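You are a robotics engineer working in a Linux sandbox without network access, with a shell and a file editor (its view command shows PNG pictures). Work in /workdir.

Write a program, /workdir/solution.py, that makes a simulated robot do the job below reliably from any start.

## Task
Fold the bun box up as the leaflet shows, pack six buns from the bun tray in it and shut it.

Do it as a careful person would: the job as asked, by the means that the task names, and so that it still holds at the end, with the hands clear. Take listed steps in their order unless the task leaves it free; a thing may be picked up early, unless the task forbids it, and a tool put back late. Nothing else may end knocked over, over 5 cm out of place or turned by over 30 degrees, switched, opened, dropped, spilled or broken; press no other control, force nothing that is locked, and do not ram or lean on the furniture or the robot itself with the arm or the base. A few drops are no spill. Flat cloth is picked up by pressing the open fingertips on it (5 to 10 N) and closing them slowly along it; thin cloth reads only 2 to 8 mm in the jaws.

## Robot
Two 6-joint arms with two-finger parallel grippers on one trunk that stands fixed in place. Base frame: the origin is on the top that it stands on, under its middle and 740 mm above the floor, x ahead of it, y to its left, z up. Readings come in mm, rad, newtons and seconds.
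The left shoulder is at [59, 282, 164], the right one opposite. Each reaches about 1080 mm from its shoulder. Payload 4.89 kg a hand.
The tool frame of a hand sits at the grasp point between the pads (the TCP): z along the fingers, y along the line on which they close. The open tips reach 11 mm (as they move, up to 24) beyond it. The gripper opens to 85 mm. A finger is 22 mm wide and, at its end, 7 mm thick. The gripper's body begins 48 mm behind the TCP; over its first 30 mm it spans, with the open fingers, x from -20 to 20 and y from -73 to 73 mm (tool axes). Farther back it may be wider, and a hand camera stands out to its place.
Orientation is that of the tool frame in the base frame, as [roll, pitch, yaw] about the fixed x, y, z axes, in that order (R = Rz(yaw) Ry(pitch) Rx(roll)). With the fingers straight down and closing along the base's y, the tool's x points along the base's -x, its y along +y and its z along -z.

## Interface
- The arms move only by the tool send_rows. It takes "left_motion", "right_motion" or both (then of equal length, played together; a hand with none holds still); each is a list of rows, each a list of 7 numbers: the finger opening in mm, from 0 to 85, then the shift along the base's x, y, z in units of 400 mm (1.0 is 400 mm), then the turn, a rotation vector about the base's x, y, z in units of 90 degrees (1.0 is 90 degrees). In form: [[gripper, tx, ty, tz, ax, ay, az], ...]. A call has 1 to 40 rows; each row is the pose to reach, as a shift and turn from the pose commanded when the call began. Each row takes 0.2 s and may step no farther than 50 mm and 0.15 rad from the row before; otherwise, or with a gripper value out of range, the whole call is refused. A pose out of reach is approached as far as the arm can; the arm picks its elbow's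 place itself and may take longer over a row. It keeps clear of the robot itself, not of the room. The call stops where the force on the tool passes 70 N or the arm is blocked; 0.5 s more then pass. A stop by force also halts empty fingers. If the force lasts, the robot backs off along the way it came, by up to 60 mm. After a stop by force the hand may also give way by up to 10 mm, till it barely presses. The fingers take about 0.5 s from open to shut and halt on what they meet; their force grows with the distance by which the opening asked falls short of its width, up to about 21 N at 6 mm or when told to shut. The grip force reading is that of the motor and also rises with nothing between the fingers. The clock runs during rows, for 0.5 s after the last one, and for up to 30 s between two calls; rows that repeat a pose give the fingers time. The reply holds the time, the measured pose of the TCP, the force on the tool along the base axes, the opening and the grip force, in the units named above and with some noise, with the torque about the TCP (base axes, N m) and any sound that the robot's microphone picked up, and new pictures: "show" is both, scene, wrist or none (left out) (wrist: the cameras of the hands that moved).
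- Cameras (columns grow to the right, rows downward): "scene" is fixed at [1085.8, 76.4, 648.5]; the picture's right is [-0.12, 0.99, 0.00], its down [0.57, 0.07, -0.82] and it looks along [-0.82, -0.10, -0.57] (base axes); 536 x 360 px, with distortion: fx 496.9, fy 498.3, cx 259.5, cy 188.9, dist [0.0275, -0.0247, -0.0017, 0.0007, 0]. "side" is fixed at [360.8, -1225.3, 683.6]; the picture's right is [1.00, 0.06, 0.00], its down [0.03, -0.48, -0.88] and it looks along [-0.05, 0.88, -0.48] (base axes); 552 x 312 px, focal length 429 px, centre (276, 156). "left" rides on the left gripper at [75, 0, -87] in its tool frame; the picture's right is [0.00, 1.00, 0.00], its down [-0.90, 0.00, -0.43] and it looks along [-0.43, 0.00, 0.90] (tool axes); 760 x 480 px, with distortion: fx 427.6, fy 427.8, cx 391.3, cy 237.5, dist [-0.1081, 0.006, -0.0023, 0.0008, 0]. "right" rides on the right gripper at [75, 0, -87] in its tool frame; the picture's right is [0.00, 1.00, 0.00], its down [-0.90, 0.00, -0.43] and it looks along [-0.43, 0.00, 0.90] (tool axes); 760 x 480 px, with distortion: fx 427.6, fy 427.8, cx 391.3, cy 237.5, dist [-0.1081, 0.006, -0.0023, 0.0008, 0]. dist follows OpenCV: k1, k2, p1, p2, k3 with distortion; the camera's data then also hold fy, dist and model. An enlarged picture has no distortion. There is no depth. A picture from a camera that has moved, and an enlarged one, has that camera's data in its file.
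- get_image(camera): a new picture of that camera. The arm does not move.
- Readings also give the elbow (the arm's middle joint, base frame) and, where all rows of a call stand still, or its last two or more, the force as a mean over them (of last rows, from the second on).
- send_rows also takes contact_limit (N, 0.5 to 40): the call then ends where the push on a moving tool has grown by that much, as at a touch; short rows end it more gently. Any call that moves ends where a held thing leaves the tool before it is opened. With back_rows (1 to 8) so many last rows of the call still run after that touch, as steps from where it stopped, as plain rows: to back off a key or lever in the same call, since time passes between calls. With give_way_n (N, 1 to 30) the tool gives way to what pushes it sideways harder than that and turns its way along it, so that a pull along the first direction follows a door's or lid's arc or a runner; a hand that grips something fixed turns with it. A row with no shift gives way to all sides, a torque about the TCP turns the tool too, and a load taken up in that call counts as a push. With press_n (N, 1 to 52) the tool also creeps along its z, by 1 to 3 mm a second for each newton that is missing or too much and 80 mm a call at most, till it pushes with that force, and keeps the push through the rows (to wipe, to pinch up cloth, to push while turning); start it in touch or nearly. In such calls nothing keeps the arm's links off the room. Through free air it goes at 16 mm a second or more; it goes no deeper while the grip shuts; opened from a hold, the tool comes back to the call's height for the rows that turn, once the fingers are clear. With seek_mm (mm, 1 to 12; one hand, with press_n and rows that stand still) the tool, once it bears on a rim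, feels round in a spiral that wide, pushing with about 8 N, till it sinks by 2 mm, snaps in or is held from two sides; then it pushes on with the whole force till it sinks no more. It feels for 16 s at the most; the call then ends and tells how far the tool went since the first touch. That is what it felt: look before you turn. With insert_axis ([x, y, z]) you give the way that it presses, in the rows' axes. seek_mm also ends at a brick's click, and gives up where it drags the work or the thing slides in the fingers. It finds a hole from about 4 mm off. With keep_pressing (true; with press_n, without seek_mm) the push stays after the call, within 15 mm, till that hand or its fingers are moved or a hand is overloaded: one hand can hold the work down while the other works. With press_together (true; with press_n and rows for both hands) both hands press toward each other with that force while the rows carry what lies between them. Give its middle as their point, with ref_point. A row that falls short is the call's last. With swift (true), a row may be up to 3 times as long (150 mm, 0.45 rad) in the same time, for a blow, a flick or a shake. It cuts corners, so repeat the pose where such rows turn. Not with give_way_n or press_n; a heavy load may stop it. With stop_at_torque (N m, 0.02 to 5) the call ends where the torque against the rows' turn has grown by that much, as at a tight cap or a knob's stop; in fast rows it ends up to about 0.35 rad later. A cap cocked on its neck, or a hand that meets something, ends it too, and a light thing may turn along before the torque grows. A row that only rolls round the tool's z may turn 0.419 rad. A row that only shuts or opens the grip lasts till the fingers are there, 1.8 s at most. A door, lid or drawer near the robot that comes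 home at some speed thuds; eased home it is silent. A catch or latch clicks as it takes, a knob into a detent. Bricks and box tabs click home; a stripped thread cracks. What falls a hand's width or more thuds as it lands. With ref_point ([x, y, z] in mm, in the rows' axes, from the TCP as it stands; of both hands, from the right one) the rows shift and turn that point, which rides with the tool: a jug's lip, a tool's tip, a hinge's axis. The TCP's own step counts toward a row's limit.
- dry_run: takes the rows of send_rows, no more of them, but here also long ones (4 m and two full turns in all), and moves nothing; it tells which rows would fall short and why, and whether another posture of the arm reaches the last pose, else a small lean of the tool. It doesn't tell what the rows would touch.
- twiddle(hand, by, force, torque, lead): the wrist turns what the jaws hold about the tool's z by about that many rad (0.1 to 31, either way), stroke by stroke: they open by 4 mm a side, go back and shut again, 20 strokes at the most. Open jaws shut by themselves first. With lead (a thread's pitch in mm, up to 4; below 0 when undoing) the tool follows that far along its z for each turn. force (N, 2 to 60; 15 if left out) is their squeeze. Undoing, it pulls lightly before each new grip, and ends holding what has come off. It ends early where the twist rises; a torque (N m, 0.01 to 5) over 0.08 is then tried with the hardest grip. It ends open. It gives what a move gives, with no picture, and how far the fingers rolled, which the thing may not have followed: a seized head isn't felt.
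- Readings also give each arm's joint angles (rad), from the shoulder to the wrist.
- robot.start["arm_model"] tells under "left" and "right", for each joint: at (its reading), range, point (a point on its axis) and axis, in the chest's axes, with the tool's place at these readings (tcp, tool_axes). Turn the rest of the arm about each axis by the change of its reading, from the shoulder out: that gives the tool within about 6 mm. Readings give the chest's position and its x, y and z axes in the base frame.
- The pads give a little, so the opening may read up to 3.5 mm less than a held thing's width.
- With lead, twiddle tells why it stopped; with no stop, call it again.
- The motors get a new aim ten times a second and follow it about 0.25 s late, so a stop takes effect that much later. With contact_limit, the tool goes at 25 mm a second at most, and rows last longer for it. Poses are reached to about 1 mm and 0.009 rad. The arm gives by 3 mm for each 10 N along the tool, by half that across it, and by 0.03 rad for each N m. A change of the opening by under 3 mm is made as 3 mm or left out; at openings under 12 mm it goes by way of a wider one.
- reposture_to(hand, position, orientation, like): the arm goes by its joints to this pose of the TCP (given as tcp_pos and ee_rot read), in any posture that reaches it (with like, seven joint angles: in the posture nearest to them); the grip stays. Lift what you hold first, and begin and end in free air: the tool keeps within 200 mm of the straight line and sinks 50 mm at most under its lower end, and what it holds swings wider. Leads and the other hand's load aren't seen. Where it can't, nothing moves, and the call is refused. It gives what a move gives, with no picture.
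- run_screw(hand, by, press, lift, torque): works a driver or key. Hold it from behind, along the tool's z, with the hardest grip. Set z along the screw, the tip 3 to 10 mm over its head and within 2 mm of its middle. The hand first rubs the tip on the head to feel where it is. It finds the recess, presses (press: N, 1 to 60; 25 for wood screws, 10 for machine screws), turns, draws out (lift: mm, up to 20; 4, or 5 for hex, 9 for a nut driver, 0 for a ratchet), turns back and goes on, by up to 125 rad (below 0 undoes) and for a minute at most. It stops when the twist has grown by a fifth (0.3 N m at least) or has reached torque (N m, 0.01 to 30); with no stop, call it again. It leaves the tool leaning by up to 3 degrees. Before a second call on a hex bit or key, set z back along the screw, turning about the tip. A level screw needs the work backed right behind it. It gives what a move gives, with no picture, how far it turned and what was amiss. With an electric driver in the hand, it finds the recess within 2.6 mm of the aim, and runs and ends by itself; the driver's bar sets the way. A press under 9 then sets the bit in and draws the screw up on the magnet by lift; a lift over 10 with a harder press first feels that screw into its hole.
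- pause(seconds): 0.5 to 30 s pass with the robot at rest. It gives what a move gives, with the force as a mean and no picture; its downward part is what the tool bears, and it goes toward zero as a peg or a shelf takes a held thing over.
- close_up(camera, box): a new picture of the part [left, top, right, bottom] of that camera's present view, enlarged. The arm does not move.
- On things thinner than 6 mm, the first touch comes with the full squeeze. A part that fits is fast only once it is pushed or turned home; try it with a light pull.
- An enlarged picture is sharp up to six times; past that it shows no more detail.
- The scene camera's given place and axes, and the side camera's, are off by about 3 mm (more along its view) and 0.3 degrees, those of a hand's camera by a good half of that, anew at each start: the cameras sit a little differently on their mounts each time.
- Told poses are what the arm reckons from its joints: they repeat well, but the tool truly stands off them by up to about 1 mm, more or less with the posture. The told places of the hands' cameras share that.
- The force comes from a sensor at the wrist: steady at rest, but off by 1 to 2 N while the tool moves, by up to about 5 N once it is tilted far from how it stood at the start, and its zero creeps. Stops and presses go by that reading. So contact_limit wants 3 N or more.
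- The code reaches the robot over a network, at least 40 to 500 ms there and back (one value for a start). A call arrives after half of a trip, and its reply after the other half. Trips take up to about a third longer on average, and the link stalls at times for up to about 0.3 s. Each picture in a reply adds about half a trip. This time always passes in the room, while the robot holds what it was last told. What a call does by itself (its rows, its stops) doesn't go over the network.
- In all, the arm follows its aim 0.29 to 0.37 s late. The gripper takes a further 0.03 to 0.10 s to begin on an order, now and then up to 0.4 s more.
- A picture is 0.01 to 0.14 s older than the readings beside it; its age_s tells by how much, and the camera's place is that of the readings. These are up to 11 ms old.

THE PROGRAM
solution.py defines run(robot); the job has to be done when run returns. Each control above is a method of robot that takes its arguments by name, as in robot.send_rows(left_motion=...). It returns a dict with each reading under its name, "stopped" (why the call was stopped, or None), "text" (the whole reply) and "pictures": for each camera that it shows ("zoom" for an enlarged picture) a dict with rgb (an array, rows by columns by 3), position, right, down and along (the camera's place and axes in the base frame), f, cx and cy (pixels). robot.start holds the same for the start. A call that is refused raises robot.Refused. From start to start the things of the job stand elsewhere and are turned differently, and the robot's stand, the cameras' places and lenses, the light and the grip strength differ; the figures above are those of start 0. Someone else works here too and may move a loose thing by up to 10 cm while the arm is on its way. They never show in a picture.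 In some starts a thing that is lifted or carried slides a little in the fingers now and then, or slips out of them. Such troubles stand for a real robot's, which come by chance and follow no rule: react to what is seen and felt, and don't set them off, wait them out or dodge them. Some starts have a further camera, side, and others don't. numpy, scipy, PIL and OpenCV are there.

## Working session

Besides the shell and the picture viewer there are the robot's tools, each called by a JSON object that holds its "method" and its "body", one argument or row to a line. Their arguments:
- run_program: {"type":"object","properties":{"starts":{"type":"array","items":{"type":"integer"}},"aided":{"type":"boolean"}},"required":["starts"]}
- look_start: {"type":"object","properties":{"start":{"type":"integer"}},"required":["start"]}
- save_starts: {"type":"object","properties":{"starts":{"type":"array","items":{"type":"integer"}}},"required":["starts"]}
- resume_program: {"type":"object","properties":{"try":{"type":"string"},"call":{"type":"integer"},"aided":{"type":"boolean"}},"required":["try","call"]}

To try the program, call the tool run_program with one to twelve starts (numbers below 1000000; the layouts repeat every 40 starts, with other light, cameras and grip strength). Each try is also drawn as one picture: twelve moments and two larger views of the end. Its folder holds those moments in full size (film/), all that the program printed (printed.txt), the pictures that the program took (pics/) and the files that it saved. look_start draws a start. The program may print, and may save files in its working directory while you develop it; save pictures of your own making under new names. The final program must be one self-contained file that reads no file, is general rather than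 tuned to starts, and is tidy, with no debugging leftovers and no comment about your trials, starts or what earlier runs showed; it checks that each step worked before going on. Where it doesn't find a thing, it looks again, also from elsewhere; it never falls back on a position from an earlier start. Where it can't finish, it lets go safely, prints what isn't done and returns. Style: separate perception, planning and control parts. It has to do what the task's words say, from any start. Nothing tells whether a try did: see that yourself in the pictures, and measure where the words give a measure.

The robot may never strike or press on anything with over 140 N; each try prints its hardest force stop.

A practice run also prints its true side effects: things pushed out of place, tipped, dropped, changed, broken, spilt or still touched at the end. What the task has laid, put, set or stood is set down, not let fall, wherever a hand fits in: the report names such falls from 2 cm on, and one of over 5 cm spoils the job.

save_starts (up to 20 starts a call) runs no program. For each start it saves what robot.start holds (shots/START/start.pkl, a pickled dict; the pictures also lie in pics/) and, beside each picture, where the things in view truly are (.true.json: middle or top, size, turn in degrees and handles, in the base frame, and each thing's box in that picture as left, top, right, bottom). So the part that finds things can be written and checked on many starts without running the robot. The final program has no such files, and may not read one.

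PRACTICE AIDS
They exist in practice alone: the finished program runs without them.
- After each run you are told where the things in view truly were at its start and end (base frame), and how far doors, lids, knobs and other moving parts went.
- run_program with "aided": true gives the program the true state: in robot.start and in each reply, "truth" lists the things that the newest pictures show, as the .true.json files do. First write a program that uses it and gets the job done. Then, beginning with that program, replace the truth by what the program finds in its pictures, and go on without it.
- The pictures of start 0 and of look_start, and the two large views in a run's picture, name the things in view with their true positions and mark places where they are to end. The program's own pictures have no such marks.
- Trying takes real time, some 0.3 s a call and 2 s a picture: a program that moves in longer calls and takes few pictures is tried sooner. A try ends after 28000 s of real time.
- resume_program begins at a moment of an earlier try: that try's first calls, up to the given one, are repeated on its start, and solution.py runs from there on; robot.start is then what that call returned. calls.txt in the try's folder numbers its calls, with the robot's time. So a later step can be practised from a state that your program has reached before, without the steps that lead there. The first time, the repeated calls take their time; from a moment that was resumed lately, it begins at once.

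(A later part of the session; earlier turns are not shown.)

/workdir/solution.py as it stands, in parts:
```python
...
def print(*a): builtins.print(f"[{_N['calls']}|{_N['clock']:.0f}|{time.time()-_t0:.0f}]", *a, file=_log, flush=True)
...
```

```bash
cd /workdir && grep -h PLANNED runs/06[34]_*/log.txt runs/058_*/log.txt | awk '{print $NF}' | sort -n | tail -12 | tr '\n' ' '; echo; grep -E "STATE|PLANNED|LEAFLET|TRAY|EDGE|fit" runs/064_start344/log.txt | cut -c1-900; ls -la runs/064_start344 --time-style=full-iso | head -30; grep -E "^(1|14|9) " tmp/mock_all.txt; awk '{for(i=1;i<=NF;i++) if($i=="cpu") print $(i-1), $1}' tmp/mock_all.txt | sort -n | tail -8 | tr '\n' ';'
```

```text
161s 163s 164s 173s 175s 175s 182s 198s 227s 248s 272s 277s 
[11|8|48] look4 fit [  86.1 -192.9   17.5] share 0.94 sd 2.4 ERR [ 1.1 -2.9  0.5] tilt 0 1.8s {}
[11|8|51] TRAY [346. 134. 100.] [66. 61. 61. 67. 61. 60.] None None
[11|8|72] LEAFLET [-117.1  105.9   38.4] 0.5 20.6s
[11|8|82] EDGE [ 307.8 -309.3   44.9] 154.7 10.3s
[11|8|83] STATE {'call': 11, 'spot': [86.1, -192.9, 17.5], 'folds': {}, 'done': [], 'filled': [], 'room': [[307.8, -309.3, 44.9], [-117.1, 105.9, 38.4], [346.0, 134.0, 100.0], [[442.4, 105.3, 0.0], [353.8, 89.7, 0.0], [265.2, 74.1, 0.0], [426.8, 193.9, 0.0], [338.2, 178.3, 0.0], [249.6, 162.7, 0.0]], [-117.1, 105.9, 38.4]], 'rest': {'left': [[696.1, 364.6, 309.2], [[-1.0, 0.0004, -0.0], [0.0004, 1.0, -0.0006], [0.0, -0.0006, -1.0]], 85.0], 'right': [[653.0, -281.8, 271.7], [[-1.0, -0.0016, -0.002], [-0.0016, 1.0, -0.0016], [0.002, -0.0016, -1.0]], 85.0]}}
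[11|8|125] PLANNED 0 [] cost 0 41s
[11|8|134] STATE {'call': 11, 'spot': [86.1, -192.9, 17.5], 'folds': {}, 'done': [], 'filled': [], 'room': [[307.8, -309.3, 44.9], [-117.1, 105.9, 38.4], [346.0, 134.0, 100.0], [[442.4, 105.3, 0.0], [353.8, 89.7, 0.0], [265.2, 74.1, 0.0], [426.8, 193.9, 0.0], [338.2, 178.3, 0.0], [249.6, 162.7, 0.0]], [-117.1, 105.9, 38.4]], 'rest': {'left': [[696.1, 364.6, 309.2], [[-1.0, 0.0004, -0.0], [0.0004, 1.0, -0.0006], [0.0, -0.0006, -1.0]], 85.0], 'right': [[653.0, -281.8, 271.7], [[-1.0, -0.0016, -0.002], [-0.0016, 1.0, -0.0016], [0.002, -0.0016, -1.0]], 85.0]}}
[44|94|237] LEAFLET [-204.8   21.1   40.9] 0.5 5.7s
total 8040
drwxr-xr-x   4 agent agent    4096 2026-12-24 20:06:59.076960016 +0000 .
drwxr-xr-x 158 agent agent    4096 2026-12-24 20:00:28.728977546 +0000 ..
-rw-r--r--   1 agent agent     842 1970-01-01 00:00:00.000000000 +0000 calls.txt
drwxr-xr-x   2 agent agent    4096 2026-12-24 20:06:59.000960019 +0000 film
-rw-r--r--   1 agent agent 1467094 1970-01-01 00:00:00.000000000 +0000 film.png
-rw-r--r--   1 agent agent    4094 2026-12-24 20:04:01.412967995 +0000 log.txt
-rw-r--r--   1 agent agent  947603 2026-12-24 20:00:08.023048526 +0000 look001.pkl
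-rw-r--r--   1 agent agent  966187 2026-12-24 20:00:13.384291097 +0000 look002.pkl
-rw-r--r--   1 agent agent 1069746 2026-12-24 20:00:20.182173357 +0000 look003.pkl
-rw-r--r--   1 agent agent  319990 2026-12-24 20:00:21.267187364 +0000 look004.pkl
-rw-r--r--   1 agent agent  949134 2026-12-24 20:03:42.548968842 +0000 look005.pkl
-rw-r--r--   1 agent agent  975464 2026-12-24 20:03:48.448968577 +0000 look006.pkl
-rw-r--r--   1 agent agent 1052067 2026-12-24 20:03:54.498360122 +0000 look007.pkl
-rw-r--r--   1 agent agent  320711 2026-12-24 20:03:55.738105902 +0000 look008.pkl
drwxr-xr-x   2 agent agent    4096 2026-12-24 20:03:55.415791825 +0000 pics
-rw-r--r--   1 agent agent       0 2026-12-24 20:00:02.717191172 +0000 printed.txt
-rw-r--r--   1 agent agent  118624 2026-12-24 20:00:02.348092748 +0000 solution.py
1 P L130 P >l(35,-260,32) rwL >l(10,-285,17) lwR >rt(-215,-310,107) rbeR >r(-90,-235,142) lfeL >r(-40,-185,-153) rfeR >r(60,-160,-128) lbeL >r(-40,-210,-108) frR >r(-40,-210,-93) flR lwiL >r(-65,-260,-58) rwiR >r(160,-210,-98) baL buL buL buL buL buL P [Trying again: there is no room for the next step.] P [Trying again: there is no room for the next step.] P FAIL there is no room for the next step | 243 calls 787s sim, 338s cpu []
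9 P L105 P >r(134,-131,51) rwL lwR rfeL >l(159,-131,46) rbeL >l(134,-156,91) lfeL >l(34,-206,16) lbeR >l(159,-106,46) frR >l(184,-206,31) rwiL >l(159,-231,36) lwiR >l(234,-256,76) flR >l(9,-206,76) baR >r(-166,-181,51) buR buR buR buR buR buR >r(-266,-206,-64) liR L105 | 287 calls 942s sim, 111s cpu ['<lambda>/grip:r:296,-5', 'slide_leaflet/slide_edge:r:282,-5', 'leave/lift:l:-9,46', 'hover_over/travel:r:-6,23', 'reach_for_leaflet/travel:r:244,-5', 'slide_leaflet/slide_edge:r:282,-5']
14 P L80 P rwL >l(178,-135,33) lwR rfeL rbeL >l(128,-185,93) lfeL >l(78,-210,8) lbeR >l(228,-185,43) frR rwiL >l(253,-235,28) lwiR >l(228,-310,23) flL >l(3,-210,78) baR >r(-222,-235,103) buR buR buR buR buR buR >r(-272,-235,-62) liR L80 | 280 calls 943s sim, 413s cpu ['leave/lift:l:-11,35', 'hover_over/travel:r:-3,18']
95s 20;109s 13;111s 9;115s 16;136s 12;338s 1;413s 14;497s 5;
```

```bash
cd /workdir && cat src/40_room.py src/44_plan.py
```

```text
# ---------------------------------------------------------------- planning: the room

TABLE_DEPTH = 890
ARMS_APART = 8
MAP_STEP = 3
PASSING_OUT, PASSING_HEIGHTS = (280, 310, 340, 420, 520, 620), (150, 210, 280, 350)


def grown(group, by):
    return group._replace(r=group.r + by)


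def middle_of(group):
    return Capsules((2 * group.a + group.b) / 3, (group.a + 2 * group.b) / 3, group.r)


def lying(spot, group):
    return Capsules(to_world(spot, group.a), to_world(spot, group.b), group.r)


def rectangle_distance(spot, points, middle, half):
    beyond = abs(to_local(spot, points)[..., :2] - middle) - half
    return norm(np.maximum(beyond, 0)) + np.minimum(beyond.max(-1), 0)


def leaflet_distance(spot, points):
    return rectangle_distance(spot, points, (0, 100), (LEAFLET_HALF_WIDTH, 100))


def box_capsules(folds):
    """The edges and diagonals of the panels that stand off the table, in the box frame."""
    items = [((0, 0, -50), (0, 0, -50), 0)]
    for name, frame in panel_frames(folds).items():
        corners = on_panel(frame, PANELS[name].outline)
        if corners[:, 2].max() > 8 and name != 'rim':
            items += [(corners[i - 1], corners[i], 2) for i in range(len(corners))]
            items += [(corners[i], corners[i + 2], 2) for i in range(2)]
    return capsules(*items)


def box_points(*shapes):
    """Points along the box's edges in each of these shapes, in the box frame."""
    points = np.vstack([on_panel(frame, np.vstack([along_outline(PANELS[name].outline, 35)[0],
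                                                   PANELS[name].outline]))
                        for folds in shapes for name, frame in panel_frames(folds).items()])
    return points[np.unique(np.round(points / (12, 12, 45) + (0, 0, 0.4)), axis=0,
                            return_index=True)[1]]


def bun_capsule(bun):
    return capsules((bun + 10 * UP, bun + 10 * UP, BUN_RADIUS + 3))


class Caution:
    """What is kept free round the robot's body and between the arms; more once that was too little."""

    def __init__(self):
        self.forget()

    def forget(self):
        extra = KEPT_FREE[:, None] + ARMS_APART / 2 + np.zeros(len(KEPT_FREE))
        extra[:HAND + 1, HAND + 1] += 16
        self.to_body, self.to_arm = 0, np.float32(extra + extra.T)

    def learn(self, blocked):
        if 'other arm' not in str(blocked):
            self.to_body += 8
            return
        margins = distances(*blocked.bodies) - self.to_arm
        margins[HAND + 1:, HAND + 1:] = np.inf
        more = np.where(margins < margins.min() + 10, np.maximum(margins, 0) + 14, 0)
        self.to_arm += np.maximum(more, more.T)

    def between(self, one, two):
        """The margin between two arms; `two` may hold several poses."""
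        return (distances(one, two) - np.tile(self.to_arm, len(two.r) // len(ARM_RADII))).min((-1, -2))


class Room:
    """What the arms and the box have to keep clear of. A margin below 0 is too close."""

    def __init__(self, edge, leaflet, tray, buns, caution, home=None):
        """`home` is the leaflet's own place, which is kept free while it stands elsewhere."""
        self.edge, self.leaflet, self.tray, self.buns = edge, leaflet, tray, buns
        self.caution, self.home = caution, leaflet if home is None else home
        across = LEAFLET_HALF_WIDTH - 10
        self.board = lying(leaflet, capsules(*[(*on_leaflet([(-across, v), (across, v)]), 42)
                                               for v in np.linspace(20, LEAFLET_LENGTH - 15, 6)]))
        self.free = self.free_maps()
        self.swings = dict.fromkeys(HANDS, (-180, 180))
        self.swings = {hand: self.swing_range(hand) for hand in HANDS}

    def having(self, **changes):
        return Room(**{'edge': self.edge, 'leaflet': self.leaflet, 'tray': self.tray,
                       'buns': self.buns, 'caution': self.caution, 'home': self.home, **changes})

    def swing_range(self, hand):
        """How far an arm can swing to each side before the room stops it."""
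        for inward in (10, 30, 50):
            stances = np.array([[[(way * bearing - SIDE[hand] * inward, out, height, 0, 0, 0)
                                  for bearing in range(0, 160, 2)]
                                 for out, height in itertools.product(PASSING_OUT, PASSING_HEIGHTS)]
                                for way in (-1, 1)], float)
            arm = Arm(hand, posed(hand, stances, 0))
            passed = arm.swing[np.minimum.accumulate(self.arm_margin(arm), -1) > 0]
            if len(passed):
                break
        return passed.min(initial=0), passed.max(initial=0)

    def keep_within(self, room):
        """Lets the arms swing only as far as they could in another room as well."""
        self.swings = {hand: np.clip(self.swings[hand], *room.swings[hand]) for hand in HANDS}

    def inside(self, points):
        """How far points lie in from the table's front edge."""
        return to_local(self.edge, points)[..., 1]

    def things(self, but=None):
        """The tray, the buns and the leaflet, as what a hand may not touch; but for one of them.

        The fingers that take a bun stay above the tray's rim.
        """
        things = [bun_capsule(bun) for bun in self.buns if bun is not but]
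        if but is None or but is self.board:
            rim = vec(*(TRAY_HALF - 4), 6) * [(1, 1, 1), (1, -1, 1), (-1, -1, 1), (-1, 1, 1)]
            things.append(lying(self.tray, capsules(*[(rim[i - 1], rim[i], 11) for i in range(4)])))
        return join(*things, *[self.board] * (but is not self.board))

    def leaflet_margin(self, body):
        """How far the shoulder and the upper arm are from the leaflet and the room behind it."""
        up = body.b[..., 1, :] - body.a[..., 1, :]
        points = [body.a[..., 0, :], body.b[..., 0, :], body.a[..., 1, :] + up / 6,
                  body.a[..., 1, :] + up / 3]
        x, y, z = np.moveaxis(to_local(self.leaflet, points), -1, 0)
        outside = np.stack([z * sin(LEAFLET_LEAN) - y * cos(LEAFLET_LEAN),
                            abs(x) - LEAFLET_HALF_WIDTH,
                            y * sin(LEAFLET_LEAN) + z * cos(LEAFLET_LEAN) - LEAFLET_LENGTH], -1)
        return (norm(np.maximum(outside, 0)) + np.minimum(outside.max(-1), 0)).min(0) - 62

    def arm_margin(self, arm, things=None):
        body = arm.body
        depth = np.maximum(self.inside(body.a), self.inside(body.b)) + body.r
        height = (np.minimum(body.a[..., 2], body.b[..., 2]) - body.r)[..., WRIST:FINGERS]
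        fixed = join(grown(MAST, 10), grown(PEDESTAL[other(arm.hand)], 20))
        low, high = self.swings[arm.hand]
        return np.minimum.reduce([
            8 * np.minimum(arm.swing - low, high - arm.swing) + 10,
            arm.own_margin() - 6 - self.caution.to_body / 2,
            clearance(some(body, slice(2, None)), fixed) - self.caution.to_body,
            clearance(middle_of(some(body, [WRIST - 1])), MAST) - 56 - self.caution.to_body,
            TABLE_DEPTH - 15 - depth.max(-1), height.min(-1), self.leaflet_margin(body),
            clearance(some(body, slice(2, HAND)), self.board),
            clearance(some(body, slice(HAND, None)), things or self.things())])

    def free_maps(self):
        """From above: the margin of card that lies flat, stands as a wall, or stands higher.

        Flat card slides under the robot's feet.
        """
        at = table_grid(0, MAP_STEP)
        flat = np.minimum.reduce([
            rectangle_distance(self.tray, at, 0, TRAY_HALF) - 8, TABLE_DEPTH - 20 - self.inside(at),
            leaflet_distance(self.leaflet, at) - 25, leaflet_distance(self.home, at) - 25])
        base = np.minimum(*(norm(at[..., :2] - shoulder[:2]) for shoulder in SHOULDER.values()))
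        mast = [norm(at - x * X) - radius for x, radius in ((30, 45), (0, 60), (-60, 70))]
        wall = np.minimum.reduce([flat, *mast, base - 88])
        return np.stack([flat, wall, np.minimum(wall, base - 215)])

    def box_margin(self, spots, points):
        """The margin of the box's points at each of the spots."""
        at = (points[:, 0] + 1j * points[:, 1]) * np.exp(1j * np.radians(spots[:, 2:]))
        cells = [np.clip(np.int_((part + spots[:, i:i + 1] - TABLE_LOW[i]) / MAP_STEP),
                         0, self.free.shape[1 + i] - 1) for i, part in enumerate((at.real, at.imag))]
        return self.free[(np.digitize(points[:, 2], (5, 90)), *cells)].min(1) - self.caution.to_body / 2

    def support(self, spots, points):
        """How far the outermost of these points of the box frame lies inside the table's edge."""
        at = dot(yaw_matrix(spots[:, 2])[:, None], np.asarray(points, float)[..., None, :])
        return self.inside(at + (spots * (1, 1, 0))[:, None]).min(-1)
# ---------------------------------------------------------------- planning: where the box goes

Task = namedtuple('Task', 'name hands')
State = namedtuple('State', 'spot folds stages')  # within a stage, the tasks may come in any order
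Choice = namedtuple('Choice', 'cost step spot hand work hold')
Carry = namedtuple('Carry', 'hand grip path')
Turn = namedtuple('Turn', 'carries choice then')

STEADY = [(0, -10, 0), (0, 50, 0)]  # the box's weight bears between these points


def tight(margin):
    """The cost of a narrow margin."""
    return 4 * np.maximum(20 - margin, 0)


def rows_of(pose, index):
    return Pose(*(field[index] for field in pose))


def arm_rows(arm, index):
    return Capsules(arm.body.a[index], arm.body.b[index], arm.body.r)


def each_placed(spots, pose):
    """Like placed, but with poses of their own for each spot."""
    M = yaw_matrix(spots[:, 2])[:, None]
    return Pose(dot(M, pose.p[..., None, :]) + (spots * (1, 1, 0))[:, None], M @ pose.R, pose.gap)


def work_margin(room, spots, hand, work):
    """The margin of one arm that goes one way, with the box at each of the spots."""
    margin = room.support(spots, work.bears) - 12
    if work.touch:
        finger, edge = (room.support(spots, [point]) for point in work.touch)
        margin = np.minimum(margin, 4 * np.maximum(finger - 4, -8 - np.maximum(finger, edge)))
    for part in (slice(2), slice(2, None)):
        open_ = np.flatnonzero(margin > 0)
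        if len(open_):
            arm = Arm(hand, placed(spots[open_], rows_of(work.poses, part)))
            margin[open_] = np.minimum(margin[open_], room.arm_margin(arm).min(1))
    return margin


def with_holds(room, step, hand, spots, options, spare, random, tries=2500):
    """Pairs options (spot, work, margin) with ways for the other hand to hold the box."""
    s, w, margin = options
    each = max(1, tries // len(s))
    o, h = np.array([(i, k) for i in range(len(s))
                     for k in random.permutation(step.pairs[w[i]])[:each]], int).reshape(-1, 2).T
    holder = Arm(other(hand), each_placed(spots[s[o]], rows_of(step.holding, h)))
    bears = np.array([hold.bears[0] for hold in step.holds])[h, None]
    margin = np.minimum.reduce([margin[o], room.arm_margin(holder).min(1),
                                room.support(spots[s[o]], bears) - 25])
    worker = Arm(hand, each_placed(spots[s], stack([step.works[k].poses for k in w])))
    first = step.works[0].alone
    for i, j in [(first, 0)] + [(i, -1) for i in range(first, worker.roll.shape[1])]:
        left = np.flatnonzero(margin > spare)
        apart = room.caution.between(arm_rows(worker, (o[left], i)), arm_rows(holder, (left, j)))
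        margin[left] = np.minimum(margin[left], apart)
    return [(s[o[k]], w[o[k]], margin[k], step.holds[h[k]]) for k in np.flatnonzero(margin > spare)]


def choose(room, step, hand, spots, costs, spare, random):
    """The cheapest way for a hand to do a step with the box at one of the spots, or None."""
    place = room.box_margin(spots, step.points)
    usable = np.flatnonzero(place > spare - 5)
    options = [(s, w, margin, None) for w, work in enumerate(step.works) if len(usable)
               for s, margin in zip(usable, work_margin(room, spots[usable], hand, work))
               if margin > spare]
    if options and step.holds:
        columns = [np.array(column) for column in list(zip(*options))[:3]]
        options = with_holds(room, step, hand, spots, columns, spare, random)
    choices = []
    for s, w, margin, hold in options:
        cost = costs[s] + step.works[w].cost + tight(min(margin, place[s] + 10))
        if hold:
            cost += hold.cost + step.works[w].beside(hold) / 2
        choices.append(Choice(cost, step, spots[s], hand, step.works[w], hold))
    return cheapest(choices)


def cheapest(choices):
    return min(filter(None, choices), key=lambda choice: choice.cost, default=None)


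class Moves:
    """The spots that the box can be slid to from where it lies, and the way to each."""

    CELL = vec(25, 25, 5)

    def __init__(self, room, spot, folds):
        self.room, self.grips = room, grips_of(folds)
        turns = np.arange(-36, 36) if folds else [0]
        cells = np.stack(np.meshgrid(np.arange(-20, 21), np.arange(-20, 21), turns), -1).reshape(-1, 3)
        spots, home = spot + cells * self.CELL, ~cells.any(1)
        margin = np.minimum(room.support(spots, STEADY) - 40, 700 - norm(spots[:, :2]))
        margin[margin > -20] = np.minimum(margin[margin > -20],
                                          room.box_margin(spots[margin > -20], box_points(folds)))
        keep = (margin > min(0, margin[home][0] - 1)) | home
        self.spots, self.margin = spots[keep], np.maximum(margin[keep], 1)
        self.links = self.link(cells[keep])
        self.costs = np.where(home[keep], 0, np.inf)
        self.near = np.isfinite(self.spread(self.costs, self.margin)[0])
        self.legs = {}

    def link(self, cells):
        """The pairs of neighbouring cells, and how far they lie apart."""
        cells = cells - cells.min(0) + 1
        number = np.full(cells.max(0) + 2, -1)
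        number[tuple(cells.T)] = np.arange(len(cells))
        if number.shape[2] > 3:
            number[..., 0], number[..., -1] = number[..., -2], number[..., 1]
        links = []
        for way in itertools.product((-1, 0, 1), repeat=3):
            ahead = number[tuple((cells + way).T)]
            there = np.flatnonzero(ahead >= 0)
            links.append((there, ahead[there], 0 * there + norm(self.CELL * way * (1, 1, 3)) / 4))
        return [np.concatenate(column) for column in zip(*links)]

    def spread(self, costs, margin):
        """The least cost of each spot from starts with these costs, and the spot before it."""
        one, two, length = self.links
        free, starts, count = margin[two] > 0, np.flatnonzero(np.isfinite(costs)), len(costs)
        weights = np.r_[length[free] * (1 + tight(margin[two[free]]) / 40), costs[starts] + 100]
        graph = csr_matrix((weights, (np.r_[one[free], 0 * starts + count], np.r_[two[free], starts])),
                           (count + 1,) * 2)
        return [found[:count] for found in dijkstra(graph, indices=count, return_predecessors=True)]

    def extend(self, leans):
        """Adds the spots that one more leg reaches, with a grip that leans so. Gives the new ones."""
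        before, legs = self.costs.copy(), dict(self.legs)
        taken = np.flatnonzero(np.isfinite(before))
        for hand, grip in itertools.product(HANDS, self.grips):
            if grip.lean not in leans:
                continue
            starts, margin = before + grip.cost, self.margin * self.near
            arm = Arm(hand, placed(self.spots[taken], grip.poses))
            starts[taken[self.room.arm_margin(arm).min(1) < 0]] = np.inf
            if np.isinf(starts).all():
                continue
            arm = Arm(hand, placed(self.spots[self.near], grip.down))
            margin[self.near] = np.minimum(margin[self.near], self.room.arm_margin(arm))
            costs, previous = self.spread(starts, margin)
            better = np.flatnonzero(costs < self.costs)
            self.costs[better] = costs[better]
            self.legs.update(dict.fromkeys(better, (hand, grip, previous, legs)))
        new = np.flatnonzero(np.isinf(before) & np.isfinite(self.costs))
        return new[np.argsort(self.costs[new])]

    def samples(self, random, best):
        """Batches of ever costlier spots, for as long as they may beat the best choice so far."""
        for leans in ([0], [0, -25, 25], [0, -25, 25]):
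            order = self.extend(leans)
            order = order[random.random(len(order)) < 250 / np.arange(1, len(order) + 1) ** 0.8]
            for part in np.array_split(order, 1 + len(order) // 150):
                if len(part) and not (best() and best().cost < self.costs[part[0]] + 40):
                    yield part
            if best():
                return

    def carries(self, spot):
        found, legs, index = [], self.legs, norm(self.spots - spot).argmin()
        while index in legs:
            hand, grip, previous, legs = legs[index]
            path = [index]
            while previous[path[0]] < len(previous):
                path.insert(0, previous[path[0]])
            found, index = [Carry(hand, grip, self.spots[path])] + found, path[0]
        return found


def without(stages, name, hand):
    """The stages that are left once a hand has done all it can of the tasks of this name."""
    first = tuple(task for task in stages[0] if task.name != name or hand not in task.hands)
    return (first,) * bool(first) + stages[1:]


def cell_of(spot):
    return round(spot[0]), round(spot[1]), round(spot[2]) % 360


class Planner:
    """Finds the order of the tasks, the spot and the hands for each, and the carries between them."""

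    def __init__(self, room, tried, random):
        self.room, self.tried, self.random = room, tried, random
        self.dead_ends = set()

    def options(self, state):
        """Each step that may come next, with a hand to do it."""
        steps = {name: make_step(name, state.folds) for name in dict(state.stages[0])}
        for name, step in steps.items():
            for i, work in enumerate(step.works):
                work.cost += 30 * self.tried[name, i]
        return [(steps[name], hand) for name, hand in
                sorted({(task.name, hand) for task in state.stages[0] for hand in task.hands})]

    def best_at(self, state, options, spots, costs, spare):
        choices = []
        for step, hand in options:
            left = without(state.stages, step.name, hand)
            allowed = [(left, cell_of(spot)) not in self.dead_ends for spot in spots]
            choices.append(choose(self.room, step, hand, spots[allowed], costs[allowed], spare, self.random))
        return cheapest(choices)

    def next_turn(self, state):
        """The cheapest turn from a state. If there is none, notes a dead end."""
        options, carries = self.options(state), []
        best = self.best_at(state, options, state.spot[None], vec(0), 0)
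        if not best or best.cost > 120:
            moves = Moves(self.room, state.spot, state.folds)
            for part in moves.samples(self.random, lambda: best):
                choice = self.best_at(state, options, moves.spots[part], moves.costs[part], 5)
                if choice and (not best or choice.cost < best.cost):
                    best, carries = choice, moves.carries(choice.spot)
            if not best:
                self.dead_ends |= {(state.stages, cell_of(spot))
                                   for spot in moves.spots[np.isfinite(moves.costs)]}
                return None
        return Turn(carries, best, State(best.spot, best.step.after,
                                         without(state.stages, best.step.name, best.hand)))

    def plan(self, start):
        """The turns that do the whole job; where there is no room for that, as many as there is for."""
        turns, longest, setbacks = [], [], 0
        while setbacks < 8:
            state = turns[-1].then if turns else start
            if not state.stages:
                break
            if following := self.next_turn(state):
                turns = turns + [following]
                longest = max(longest, turns, key=len)
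            else:
                turns, setbacks = turns[:-1], setbacks + (1 if turns else 4)
        return longest if setbacks >= 8 else turns


def still_fits(room, spot, choice, random):
    step = choice.step.only(choice.work, choice.hold)
    return bool(choose(room, step, choice.hand, spot[None], [0], -5, random))


def leaflet_aside(room):
    """Where the leaflet leaves the nearer shoulder free to swing, and by how much more it then can."""
    hand = min(HANDS, key=lambda hand: norm(SHOULDER[hand][:2] - room.leaflet[:2]))
    away = -np.sign(to_local(room.leaflet, SHOULDER[hand])[0]) * heading(room.leaflet[2])
    spots = [room.leaflet + shift * away for shift in (60, 85, 110, 135, 160)]
    gains = [np.ptp(room.having(leaflet=spot).swings[hand]) - np.ptp(room.swings[hand]) for spot in spots]
    enough = next(spot for spot, gain in zip(spots, gains) if gain > max(gains) - 3)
    return enough + 20 * away, max(gains)


def plan_leaflet_grips(room, things, goal, tried):
    """Hands and grips with which to slide the leaflet to a goal, the best first."""
    options, rooms = [], (room, room.having(leaflet=goal))
    for hand, slant in itertools.product(HANDS, (-45, -35, -20, 0, 20, 35, 45)):
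        grips = [LeafletGrip(slant, *way)
                 for way in itertools.product(range(-195, 196, 15), (0, 10, 17, 24, 31), (1, -1))]
        poses = stack([grip.poses for grip in grips])
        margins = np.minimum(*(each.arm_margin(Arm(hand, placed(each.leaflet, poses)), things).min(1)
                               for each in rooms))
        costs = np.where(margins > -10, tight(margins + 5) + [grip.cost for grip in grips], np.inf)
        options.append((costs.min() + 20 * tried['leaflet', slant], hand, grips[costs.argmin()]))
    return [option[1:] for option in sorted(options, key=lambda option: option[0]) if option[0] < np.inf]


def plan_bun_grips(room, things, bun, now):
    """For each hand that can take a bun, its best poses over and round it. They lean only if they must."""
    grips = {}
    for leans in ([0], [-7, 7], [-14, 14]):
        poses = [around_bun(bun, tool_axes(leaning(heading(yaw + 90), lean), heading(yaw)))._replace(gap=gap)
                 for lean in leans for yaw in range(0, 360, 15) for gap in (70, 60)]
        both = stack([stack([hover(pose, 125), pose]) for pose in poses])
        for hand in HANDS:
            arm = Arm(hand, both)
            margin = room.arm_margin(arm, things).min(1)
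            costs = tight(margin) - 2 * both.gap[:, 1] + abs(arm.roll[:, 1] - Arm(hand, now[hand]).roll) / 10
            if margin.max() > 0:
                grips[hand] = rows_of(both, np.where(margin > 0, costs, np.inf).argmin())
        if grips:
            break
    return grips


def plan_looks(room, things, now, point):
    """Hands and poses from which a hand's camera looks down on a point, the best first."""
    options = []
    for hand in HANDS:
        Rs = [tool_axes(DOWN, heading(yaw)) for yaw in range(0, 360, 30)]
        aside = [(distance, distance * heading(way)) for distance in (0, 60, 120, 180)
                 for way in range(0, 360, 45 if distance else 360)]
        poses = stack([Pose(vec(*point[:2], 240 + distance / 2) + shift + 45 * R[:, 0], R, 85)
                       for distance, shift in aside for R in Rs])
        arm = Arm(hand, poses)
        costs = (np.repeat([distance for distance, _ in aside], len(Rs)) + norm(poses.p - now[hand].p) / 10
                 + abs(arm.roll - stance_of(hand, now[hand])[5]) / 6)
        costs[room.arm_margin(arm, things) < 15] = np.inf
        options += [(costs[i], hand, rows_of(poses, i)) for i in np.argsort(costs)[:1] if costs[i] < np.inf]
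    return [option[1:] for option in sorted(options, key=lambda option: option[0])]
```

```bash
cd /workdir && ./sum 064 x 2>/dev/null | head -0; ./sum 064 | grep -E "332|347|354|345" | cut -c1-1200
```

```text
== start332 [619|1205|2063] END LEAF@21 rwL >l lwR >l rfeR >l rbeL >l lfeL >l lbeR frL rwiL [DRY left hand would fall short: row 17, 18, 19 (row 17: arm would meet other arm; short by]@278 lwiR >l flR baR@362 >l buLx2@398 [a finger came down on something.]@419 buLx4@436 buR@506 >l liL@546 LEAF@590
== start345 [505|1019|1797] END lwL >l rwR rbeR lbeR >l rfeR >l lfeR frR rwiL lwiL [left wing has not stayed.]@264 lwiL flL >l baL@332 buL@355 buRx5@375 liR@466
== start347 [735|1354|2190] END rwL >l lwR rfeL >l rbeL lbeR >l lfeR frL rwiL lwiR >l flR >l baR@316 >l buR@352 [box does not look as it should.]@370 >l buRx3@406 [bun has been moved.]@447 buRx4@461 liL@537 [lid has not stayed shut.]@570 liL@574 [lid has not stayed shut.]@605 liL@609 [lid has not stayed shut.]@640 >l liL@659 [lid has not stayed shut.]@692 liL@696
== start353 [526|1344|2226] END rwL lwR rbeL rfeR >r lbeR >l lfeR >l frR flL >r rwiR >r lwiL >r baR@347 buLx6@372 liR@490
== start354 [721|1324|2505] END LEAF@21 rwL >l lwR >l lbeR rfeL >l rbeL >l lfeR >l frR flL >r lwiL rwiR >r baR@372 >r buRx6@408 [jaws did not get bun.]@504 buR@524 [right hand: stopped in row 11 (right hand): held thing left tool; commanded pose is now me]@543 buR@569 [right hand: stopped in row 3 (right hand): held thing left tool; commanded pose is now mea]@584 [no bun is within reach.]@620 [there is no room for next step.]x2@640 [Giving up: there is no room for next step]@680 LEAF@692
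```

```bash
cd /workdir && ./lg 064_start354 405 720 | grep -v STATE | cut -c1-230 | awk 'NR<=14 || NR>=72' | head -150
```

```text
405 lift r 4 [0.2 82.1 125.6] F [-0.2,0.7,-0.6] g 36.5 0.0 
408 look46 fit [-221.2 -206.6 105.2] share 0.88 sd 3.4 ERR [1.8 2.4 0.2] tilt 0 0.6s {wall top: 85.9,inner wall: 93.3,front wall: 89.5,r fe: 89.6,l fe: 89.6,r side: 90.0,l side: 90.1,l be: 87.9}
408 PLAN bun right cost 176 lean 0 None [-222.8 -207.7 105.]
410 travel l 10 [261.1 -703.2 329.9] F [0.7,0.1,0.2] g 36.5 0.0 
412 travel r 19 [90.9 -506.1 124.6] F [-0.5,0.7,-0.6] g 70.4 0.0 
413 BUNS 2 of 6 [([247.0,17.0],3.2),([301.0,-51.0],1.0)]
414 lower r 5 [93.3 -510.5 57.8] F [-0.1,1.1,-0.1] g 70.4 0.0 
415 ease_down r 12 [93.2 -510.4 34.5] F [0.2,0.7,0.0] g 70.4 0.1 
416 grip r 3 [93.3 -510.3 33.7] F [-0.8,0.8,0.2] g 47.7 2.1 r3: the held thing left the tool 
417 grip r 1 [93.6 -510.3 33.8] F [-0.2,0.9,0.7] g 47.2 1.3 
418 lift r 4 [92.3 -510.1 100.1] F [0.7,0.7,-0.6] g 47.2 0.7 
420 travel r 33 [-57.2 31.9 104.8] F [0.1,0.7,-0.3] g 47.2 1.4 
423 look48 fit [-220.3 -207.2 105.1] share 0.94 sd 2.4 ERR [2.7 1.8 0.1] tilt 0 0.3s {l be: 87.9,l side: 90.1,l wing: 92.2,back wall: 42.7,wall top: 85.9,inner wall: 93.3,lid: 7.6,front wall: 89.5,l fe: 89.6}
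424 lower r 5 [-58. 31.3 48.7] F [-0.1,0.4,-1.0] g 47.2 0.7 
494 PLAN bun right cost 176 lean 0 None [-222.8 -207.7 105.]
496 travel r 28 [81.3 -706.1 124.3] F [0.3,-0.1,-1.1] g 70.7 0.2 
497 BUNS 1 of 6 [([441.0,59.0],1.0)]
498 lower r 5 [85.2 -708.2 57.9] F [0.2,0.5,-0.2] g 70.7 0.1 
499 ease_down r 13 [85.1 -707.5 34.3] F [1.6,0.9,-1.0] g 70.7 0.1 
500 grip r 3 [85.1 -707.5 34.1] F [1.6,0.6,-1.3] g 46.7 0.0 
504 Trying again: the jaws did not get the bun.
505 grip r 3 [85.1 -707.5 34.1] F [1.5,1.0,-1.1] g 58.9 0.2 
506 lift r 5 [85.1 -707.6 130.2] F [0.8,1.3,-0.3] g 58.9 0.1 
509 look58 fit [-239. -220.2 104.1] share 0.95 sd 22.9 ERR [-16. -11.2 -0.9] tilt 0 0.3s {}
511 travel r 27 [-43.5 11.9 239.7] F [0.8,0.3,-0.3] g 85.1 0.0 
514 look59 fit [-221. -206.3 104.9] share 0.95 sd 2.6 ERR [2. 2.7 -0.1] tilt 0 0.4s {l wing: 92.2,lid flap: 54.0,wall top: 85.9,lid: 7.6,l side: 90.1,l be: 87.9,l fe: 89.6,inner wall: 93.3}
516 travel r 3 [-43. 11.4 239.9] F [0.8,0.5,-0.8] g 85.1 0.0 
519 look60 fit [-220.9 -206.3 105.] share 0.95 sd 2.6 ERR [2.1 2.7 0.] tilt 0 0.3s {l wing: 92.2,lid flap: 54.0,wall top: 85.9,lid: 7.6,l side: 90.1,l be: 87.9,inner wall: 93.3,l fe: 89.6}
519 BUNS 5 of 18 [([-211.0,-147.0],3.0),([-265.0,-161.0],1.4),([-249.0,-215.0],2.8),([-183.0,-257.0],2.2),([-237.0,-271.0],1.4)]
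521 travel l 11 [117.8 -573.9 239.8] F [0.3,0.9,0.0] g 85.1 0.0 
524 BUNS 1 of 18 [([369.0,33.0],5.0)]
524 PLANNED 2 True cost 365 5s
524 PLAN bun right cost 15 lean 0 None [-220.9 -206.3 105.]
526 travel l 6 [152.4 -433.1 221.] F [0.9,0.4,0.3] g 85.1 0.0 
528 travel r 24 [78.6 -631.5 124.4] F [0.1,-0.2,-0.8] g 70.4 0.0 
529 BUNS 1 of 6 [([373.0,33.0],3.0)]
530 lower r 5 [76.6 -635.9 58.5] F [0.4,0.6,-0.5] g 70.4 0.0 
531 ease_down r 13 [76.9 -635.6 34.] F [-0.1,0.4,-0.1] g 70.4 0.1 
532 grip r 3 [77. -635.6 34.4] F [0.1,0.7,1.0] g 47.7 1.7 
533 lift r 4 [77. -635. 99.9] F [1.4,0.7,-2.0] g 47.7 0.8 
535 travel r 24 [-2.3 -354.5 101.5] F [0.4,1.0,-0.6] g 47.7 0.1 r11: the held thing left the tool 
543 Trying again: the right hand: r11: the held thing left the tool; the commanded pose is now the measured one.
544 grip l 3 [152.2 -433.3 220.9] F [0.9,0.5,-0.3] g 85.1 0.1 
545 grip r 3 [-2.4 -354.4 101.5] F [0.7,0.7,-0.5] g 59.5 0.1 
546 lift r 3 [-2.6 -354.4 130.1] F [0.5,0.5,-1.7] g 59.5 0.1 
549 look63 fit [-234.5 -215.5 105.3] share 0.90 sd 26.5 ERR [-11.5 -6.5 0.3] tilt 0 0.4s {front wall: 89.5,inner wall: 93.3,r fe: 89.6,l side: 90.1,r side: 90.0,l be: 87.9,r be: 86.6,wall top: 85.9}
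551 travel r 12 [-43.8 -11.8 239.7] F [1.1,1.3,-1.0] g 85.1 0.0 
554 look64 fit [-221.5 -205.4 105.] share 0.91 sd 2.6 ERR [1.5 3.6 -0.] tilt 0 0.3s {wall top: 85.9,l wing: 92.2,l side: 90.1,l fe: 89.6,inner wall: 93.3,front wall: 89.5,lid flap: 54.0,lid: 7.6}
556 travel r 3 [-42.7 -11.4 239.8] F [0.8,1.6,-1.1] g 85.1 0.0 
559 look65 fit [-221.5 -205.5 105.] share 0.92 sd 2.6 ERR [1.5 3.5 0.] tilt 0 0.3s {wall top: 85.9,l wing: 92.2,l side: 90.1,inner wall: 93.3,l fe: 89.6,front wall: 89.5,lid flap: 54.0,lid: 7.6}
559 BUNS 5 of 18 [([-211.0,-147.0],3.0),([-265.0,-159.0],1.4),([-249.0,-215.0],2.8),([-237.0,-271.0],1.4),([-183.0,-257.0],2.2)]
561 travel l 6 [117.1 -574.9 239.9] F [0.4,0.5,-0.3] g 85.1 0.1 
564 BUNS 0 of 18 []
566 travel l 19 [162.7 -476.4 239.7] F [0.6,0.1,0.1] g 85.1 0.0 
569 BUNS 1 of 18 [([195.0,-207.0],11.4)]
569 PLANNED 2 True cost 349 5s
569 PLAN bun right cost 13 lean 0 None [-221.5 -205.5 105.]
571 travel r 15 [-110. -401.9 125.4] F [0.2,0.7,-0.3] g 70.4 0.0 
572 BUNS 1 of 6 [([193.0,-219.0],1.4)]
573 lower r 5 [-120.1 -397. 57.4] F [0.0,0.4,-1.0] g 70.4 0.1 
574 ease_down r 12 [-120.2 -397.2 37.3] F [0.1,0.8,-1.2] g 70.4 0.1 
575 grip r 3 [-120.1 -397.3 38.] F [1.0,0.6,0.7] g 47.7 0.5 
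576 lift r 4 [-120.2 -396.5 66.8] F [0.0,0.4,-1.3] g 47.2 0.0 r3: the held thing left the tool 
584 Trying again: the right hand: r3: the held thing left the tool; the commanded pose is now the measured one.
585 grip l 3 [162.7 -476.4 239.7] F [0.6,0.1,0.3] g 85.1 0.0 
586 grip r 3 [-120.2 -396.6 66.4] F [-0.1,0.6,-1.7] g 59.2 0.1 
587 lift r 4 [-120.1 -395.9 130.5] F [0.1,0.8,-1.3] g 59.2 0.1 
590 look69 fit [-238.5 -219.3 104.] share 0.94 sd 23.5 ERR [-15.5 -10.3 -1.] tilt 0 0.3s {wall top: 85.9,front wall: 89.5,inner wall: 93.3,r fe: 89.6,l side: 90.1}
592 travel r 15 [-43.8 -12.7 240.5] F [-0.2,0.7,-0.6] g 85.1 0.0 
595 look70 fit [-221.5 -205.7 105.] share 0.92 sd 2.6 ERR [1.5 3.3 0.] tilt 0 0.4s {wall top: 85.9,l wing: 92.2,l side: 90.1,l fe: 89.6,inner wall: 93.3,front wall: 89.5,lid flap: 54.0,lid: 7.6}
597 travel r 3 [-43. -11.3 239.2] F [0.6,1.1,-1.2] g 85.1 0.1 
600 look71 fit [-221.4 -205.4 105.] share 0.91 sd 2.6 ERR [1.6 3.6 0.] tilt 0 0.2s {wall top: 85.9,l wing: 92.2,l side: 90.1,l fe: 89.6,inner wall: 93.3,front wall: 89.5,lid flap: 54.0,lid: 7.6}
600 BUNS 5 of 18 [([-211.0,-147.0],3.0),([-265.0,-159.0],1.4),([-251.0,-215.0],2.0),([-237.0,-271.0],1.4),([-183.0,-257.0],2.2)]
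602 travel l 7 [117.4 -638.4 239.9] F [0.5,0.4,-0.2] g 85.1 0.1 
605 BUNS 0 of 18 []
607 travel l 7 [173.6 -519.6 239.9] F [0.8,0.4,-0.4] g 85.1 0.1 
610 BUNS 0 of 18 []
612 travel l 9 [30.9 -346.2 240.1] F [0.6,0.5,-0.6] g 85.1 0.1 
615 BUNS 0 of 18 []
617 travel r 4 [-87.8 -24.3 239.9] F [0.7,-0.3,-0.4] g 85.1 0.1 
620 BUNS 5 of 18 [([-211.0,-147.0],3.0),([-183.0,-257.0],2.2),([-265.0,-159.0],1.4),([-249.0,-215.0],2.8),([-237.0,-271.0],1.4)]
620 Trying again: no bun is within reach.
621 grip l 3 [30.9 -346.1 240.] F [0.5,0.8,-0.4] g 85.1 0.0 
622 grip r 3 [-87.8 -24.3 239.9] F [0.7,0.1,-0.4] g 85.1 0.0 
625 look76 fit [-222. -205.8 104.9] share 0.91 sd 2.2 ERR [1. 3.2 -0.1] tilt 0 0.3s {wall top: 85.9,l side: 90.1,l wing: 92.2,inner wall: 93.3,front wall: 89.5,l be: 87.9,lid flap: 54.0,lid: 7.6}
627 travel r 4 [-43.1 -11.7 239.9] F [-0.1,0.2,-0.5] g 85.1 0.1 
630 look77 fit [-221.6 -205.6 105.1] share 0.88 sd 2.2 ERR [1.4 3.4 0.1] tilt 0 0.4s {wall top: 85.9,l wing: 92.2,l side: 90.1,l fe: 89.6,inner wall: 93.3,lid flap: 54.0,front wall: 89.5,lid: 7.6}
630 BUNS 5 of 18 [([-213.0,-147.0],1.0),([-265.0,-159.0],1.4),([-251.0,-215.0],2.0),([-183.0,-257.0],2.2),([-237.0,-271.0],1.4)]
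632 travel l 11 [95.5 -649.9 239.9] F [0.7,0.5,-0.2] g 85.1 0.0 
635 BUNS 0 of 18 []
637 travel l 10 [19.6 -390.5 240.3] F [0.6,0.7,-0.2] g 85.1 0.1 
640 BUNS 1 of 18 [([195.0,-213.0],6.7)]
640 PLANNED 0 [] cost 0 88s
640 Trying again: there is no room for the next step.
641 grip l 3 [19.6 -390.6 240.3] F [0.8,0.9,-0.2] g 85.1 0.1 
642 grip r 3 [-43.4 -11.1 239.9] F [-0.3,0.3,-0.8] g 85.1 0.1 
645 look80 fit [-221.4 -205.6 105.1] share 0.93 sd 2.2 ERR [1.6 3.4 0.1] tilt 0 0.3s {wall top: 85.9,l wing: 92.2,l side: 90.1,l fe: 89.6,inner wall: 93.3,lid flap: 54.0,front wall: 89.5,lid: 7.6}
647 travel r 3 [-43. -10.9 240.6] F [-0.3,0.1,-1.5] g 85.1 0.0 
650 look81 fit [-221.4 -205.7 105.1] share 0.92 sd 2.2 ERR [1.6 3.3 0.1] tilt 0 0.2s {wall top: 85.9,l wing: 92.2,l side: 90.1,l fe: 89.6,inner wall: 93.3,lid flap: 54.0,front wall: 89.5,lid: 7.6}
650 BUNS 5 of 18 [([-211.0,-147.0],3.0),([-265.0,-159.0],1.4),([-249.0,-215.0],2.8),([-237.0,-271.0],1.4),([-183.0,-257.0],2.2)]
652 travel l 10 [96.2 -649.8 239.8] F [0.5,0.5,-0.1] g 85.1 0.0 
655 BUNS 0 of 18 []
657 travel l 9 [8.2 -434.1 240.1] F [0.5,0.4,-0.2] g 85.1 0.0 
660 BUNS 1 of 18 [([197.0,-215.0],6.4)]
660 PLANNED 0 [] cost 0 91s
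660 Trying again: there is no room for the next step.
661 grip r 3 [-43. -10.9 240.6] F [-0.4,0.2,-1.2] g 85.1 0.0 
662 grip l 3 [8.3 -434.2 240.1] F [0.4,0.4,-0.3] g 85.1 0.0 
665 look84 fit [-221.6 -205.6 105.1] share 0.93 sd 2.3 ERR [1.4 3.4 0.1] tilt 0 0.3s {wall top: 85.9,l wing: 92.2,l side: 90.1,l fe: 89.6,inner wall: 93.3,lid flap: 54.0,front wall: 89.5,lid: 7.6}
667 travel r 3 [-43.9 -12.4 239.9] F [0.2,0.4,-0.4] g 85.1 0.0 
670 look85 fit [-221.4 -205.7 105.1] share 0.92 sd 2.3 ERR [1.6 3.3 0.1] tilt 0 0.4s {wall top: 85.9,l wing: 92.2,l side: 90.1,l fe: 89.6,inner wall: 93.3,front wall: 89.5,lid flap: 54.0,lid: 7.6}
670 BUNS 5 of 18 [([-211.0,-147.0],3.0),([-265.0,-159.0],1.4),([-249.0,-215.0],2.8),([-183.0,-257.0],2.2),([-237.0,-271.0],1.4)]
672 travel l 9 [96.1 -648.8 240.3] F [0.4,0.4,-0.6] g 85.1 0.1 
675 BUNS 0 of 18 []
677 travel l 8 [-3.5 -478.2 239.5] F [1.0,0.5,-0.3] g 85.1 0.1 
680 BUNS 1 of 18 [([197.0,-213.0],7.8)]
680 PLANNED 0 [] cost 0 88s
680 Giving up: there is no room for the next step. Not done: buns,lid.
681 grip r 3 [-43.8 -12.2 239.9] F [0.4,0.2,-0.7] g 85.1 0.0 
682 grip l 3 [-3.5 -478.3 239.6] F [1.3,0.5,-0.1] g 85.1 0.1 
684 travel l 20 [21.5 -752.4 280.3] F [0.9,0.4,-0.4] g 85.1 0.1 
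686 travel l 7 [50.3 -821.2 290.3] F [0.7,0.2,-0.4] g 85.1 0.0 
688 travel r 29 [-308.8 -713.5 289.8] F [-0.4,0.5,-1.8] g 85.1 0.1 
690 travel r 30 [26.4 -3.6 349.7] F [0.4,-0.1,-1.1] g 66.4 0.0 
692 travel r 16 [267.4 163.3 349.8] F [1.4,-0.7,-1.1] g 66.4 0.1 
692 LGRIP right 20 [-188.2 136.1 264.3] [34.2 -29. -89.4] 20.25 [-228.2 83.6 54.2] [-189.3 148. 53.7]
694 slide_edge r 18 [268.4 163.1 264.3] F [1.5,0.2,-0.3] g 66.4 0.1 
695 grip r 3 [268. 162.3 265.3] F [1.5,0.6,3.5] g 7.7 35.2 
696 slide_edge r 11 [320.5 109.5 265.8] F [-0.5,-2.3,5.0] g 7.2 36.4 
697 grip r 3 [319.8 108.9 266.2] F [1.4,-0.6,-0.9] g 66.9 0.0 right hand out of reach,approached as far as the arm can: row 1 (row 1: the arm cant take that pose from this posture; short by 0.0 mm and 0.052 rad)
698 slide_edge r 5 [322.4 109.2 348.7] F [1.3,0.1,-1.4] g 66.9 0.1 
700 travel l 3 [50.2 -821.2 290.3] F [0.9,0.3,0.1] g 85.1 0.1 
702 travel r 40 [-12.6 -378.2 304.2] F [0.0,0.3,-1.3] g 85.1 0.1 
704 travel r 40 [-360.1 -628.4 260.7] F [0.2,0.4,-1.3] g 85.1 0.0 
706 travel r 11 [-309.2 -714.4 290.3] F [0.1,0.5,-1.7] g 85.1 0.1 
709 glances l 4 [86.7 -720.8 305.4] F [0.8,-0.5,0.6] g 85.1 0.0 
710 glances r 5 [-243. -630.5 289.1] F [-0.3,0.2,-1.6] g 85.1 0.1 
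713 glances l 5 [119.6 -628.1 395.7] F [0.9,-0.6,1.3] g 85.1 0.1 
714 glances r 4 [-180.4 -553.8 378.2] F [-2.4,1.1,-3.5] g 85.1 0.0 
717 LEAFLET [-182.7 134.7 53.8] 0.5 1.1s
719 travel l 13 [50.8 -820.8 290.] F [0.9,0.8,-0.1] O[-2,1,-3] g 85.1 0.1 
```

```bash
cd /workdir && cat > tmp/bg.py <<'E'
import sys,re,glob
for run in sys.argv[1:]:
  for d in sorted(glob.glob(f'/workdir/runs/{run}_*')):
    try: L=open(d+'/log.txt').read().split('\n')
    except: continue
    g=re.search(r'BUN_GRIP = (\d+)',open(d+'/solution.py').read()); out=[];cur=None
    for l in L:
        m=re.search(r'\]\s+(\S+) ([lr]) \d+ \[(.*?)\].* g ([\d.]+) ([\d.]+)(.*)',l)
        if not m: continue
        n=m[1]
        if n=='take_bun/grip':
            if cur is None or cur['n']>2: cur={'n':0,'s':f'z{float(m[3].split()[2]):.0f} {m[4]}:'};out.append(cur)
        if cur and n in('take_bun/grip','pack/lift','pack/travel','ease_down/lower','set_bun_down/ease_down') and float(m[4])<52 and cur['n']<99:
            cur['s']+=f" {m[5]}"+('!' if 'left the tool' in m[6] else ''); cur['n']+= 3 if n!='take_bun/grip' else 0
        if n=='set_bun_down/grip' and cur: cur['n']=100
    print(d[-12:],g and g[1]); 
    for c in out: print('    ',c['s'])
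E
python3 tmp/bg.py 064 | paste -sd' ' | sed 's/ 064_/\n064_/g; s/      */ | /g' | cut -c1-330; ls runs | cut -c1-3 | sort -u | tail -12 | tr '\n' ' '; for r in 058 059 060 061 062; do grep -h "BUN_GRIP =" runs/${r}_*/solution.py | sort | uniq -c; done
```

```text
064_start328 47 | z34 48.4: 1.5! 1.9 1.3 0.8 20.3 1.6 1.1 | z34 46.9: 0.0 2.0 1.2 1.4 1.9 1.2 0.8 | z34 47.5: 1.9 0.4 1.2 1.0 1.6 | z34 47.5: 1.8 1.0 1.0 1.4 1.0 | z34 48.0: 1.8 1.8 1.5 1.7 1.7 | z34 48.4: 3.6! 1.6 1.3 1.8 1.4 1.2
064_start332 47 | z34 47.5: 1.7 1.7 1.3 1.6 0.9 | z34 48.3: 1.9! 1.0 0.7 1.0 0.6 1.2 1.3 | z34 47.5: 1.7 1.6 1.4 1.6 1.6 | z35 47.5: 1.3 1.3 1.2 1.0 0.9 | z34 48.9: 0.9! 1.6 1.3 1.0 1.0 0.8 | z34 47.5: 1.3 0.9 1.7 1.5 0.9
064_start344 47
064_start345 47 | z34 48.0: 2.1 1.9 1.9 1.4 1.0 | z34 48.0: 0.7 1.3 0.9 1.5 0.6 | z34 48.0: 1.4 2.2 1.4 1.8 1.6 1.5 | z34 48.4: 2.2 1.0 0.8 1.5 1.4 | z34 47.6: 0.9 1.0 0.6 1.2 0.6 | z34 48.0: 1.1 0.8 1.7 0.6 1.1
064_start346 47 | z35 47.7: 1.8 1.8 2.1 1.7 2.3 | z34 48.0: 3.6! 1.0 1.0 1.3 0.9 1.4 | z34 47.7: 1.2 0.4 1.1 0.5 1.3 | z34 46.4: 2.4 2.5 2.2 1.8 1.9 | z34 47.2: 1.2 0.8 0.8! 1.5 1.1 1.6 | z34 48.0: 1.2 1.7 1.3 2.0 1.0
064_start347 47 | z36 48.9: 3.4 1.6 0.0 | z33 50.1: 1.0! 3.8! 1.4 1.6 2.2 2.0 2.1 1.4 | z35 47.7: 1.9 1.1 1.3 1.6 1.4 | z35 45.6: 2.6 3.1 3.1 3.0 2.9 | z34 49.2: 0.1! 1.4 1.1 1.3 1.2 1.2 | z33 48.3: 2.4! 1.1 1.7 1.6 1.4 1.4 | z34 48.0: 1.5! 1.1 0.8 1.1 0.8 0.9
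064_start351 47 | z34 47.9: 2.2 1.6 1.5 1.2 1.6 0.9 | z34 47.6: 2.1 1.3 1.9 1.6 1.1 | z34 47.6: 0.9 0.7 0.7 0.9 0.5 | z34 47.9: 1.1 2.0 1.2 1.3 1.5 | z34 47.9: 2.0 2.3 1.4 2.1 1.8 | z35 47.9: 1.7 1.2 1.4 1.7 1.4
064_start352 47 | z34 47.7: 1.8 1.5 1.6 1.5 1.6 | z34 46.1: 3.0 2.5 2.6 2.8 2.4 | z34 47.7: 1.5 1.6 1.3 2.0 2.0 | z34 47.7: 1.0 1.4 1.1 1.2 1.6 | z33 48.0: 0.4! 1.2 1.0 0.5 1.0 0.9 | z34 47.7: 2.2 1.8 1.7 1.2 1.6
064_start353 47 | z34 49.0: 1.6! 2.0 1.4 1.7 1.8 1.3 1.3 | z34 47.3: 1.3 1.1 1.8 0.9 1.2 | z34 47.6: 1.8 1.5 1.7 1.5 1.0 2.0 | z35 45.9: 3.0 3.0 2.5 3.2 3.1 | z35 45.9: 2.9 2.5 2.2 2.5 2.5 | z35 45.9: 3.5 2.1 2.9 2.7 2.4
064_start354 47 | z34 47.7: 2.1! 1.3 0.7 1.4 0.7 1.1 | z34 47.7: 2.2 1.5 1.3 1.6 1.1 | z34 48.3: 1.7! 0.6 1.6 0.8 1.4 0.6 | z35 47.7: 1.7 1.5 1.4 1.3 1.4 | z34 48.0: 1.5 1.1 1.0 1.0 1.5 | z34 46.7: 0.0 1.7 0.8 0.1! | z38 47.7: 0.5 0.0!
064_start358 47 | z35 47.9: 2.0 1.2 1.7 1.4 1.7 | z34 48.8: 8.4! 1.8 0.9 1.7 1.1 1.7 | z34 48.8: 0.5! 1.7 1.8 1.2 1.4 1.1 | z35 47.2: 2.7 2.0 1.4 2.3 2.0 | z34 46.5: 2.2 1.8 2.0 2.7 2.2 | z34 47.5: 1.6 1.8 1.9 1.1 1.2
064_start359 47 | z34 46.3: 1.4 1.5 1.4 1.3 1.0 | z34 46.8: 1.5 1.2 1.1 1.3 1.3 | z34 47.6: 0.9! 0.7 1.0 0.9 0.3 1.3 | z34 46.3: 2.3 1.6 2.3 2.2 1.8 | z34 45.6: 2.8 2.1 2.4 2.2 3.1 | z35 46.1: 3.1 3.1 2.7 2.3 2.2
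053 054 055 056 057 058 059 060 061 062 063 064      12 BUN_GRIP = 44  # the jaws' opening that holds a bun without denting it
      2 BUN_GRIP = 44  # the jaws' opening that holds a bun without denting it
      1 BUN_GRIP = 44  # the jaws' opening that holds a bun without denting it
     12 BUN_GRIP = 44  # the jaws' opening that holds a bun without denting it
      8 BUN_GRIP = 48  # the jaws' opening that holds a bun without denting it
```

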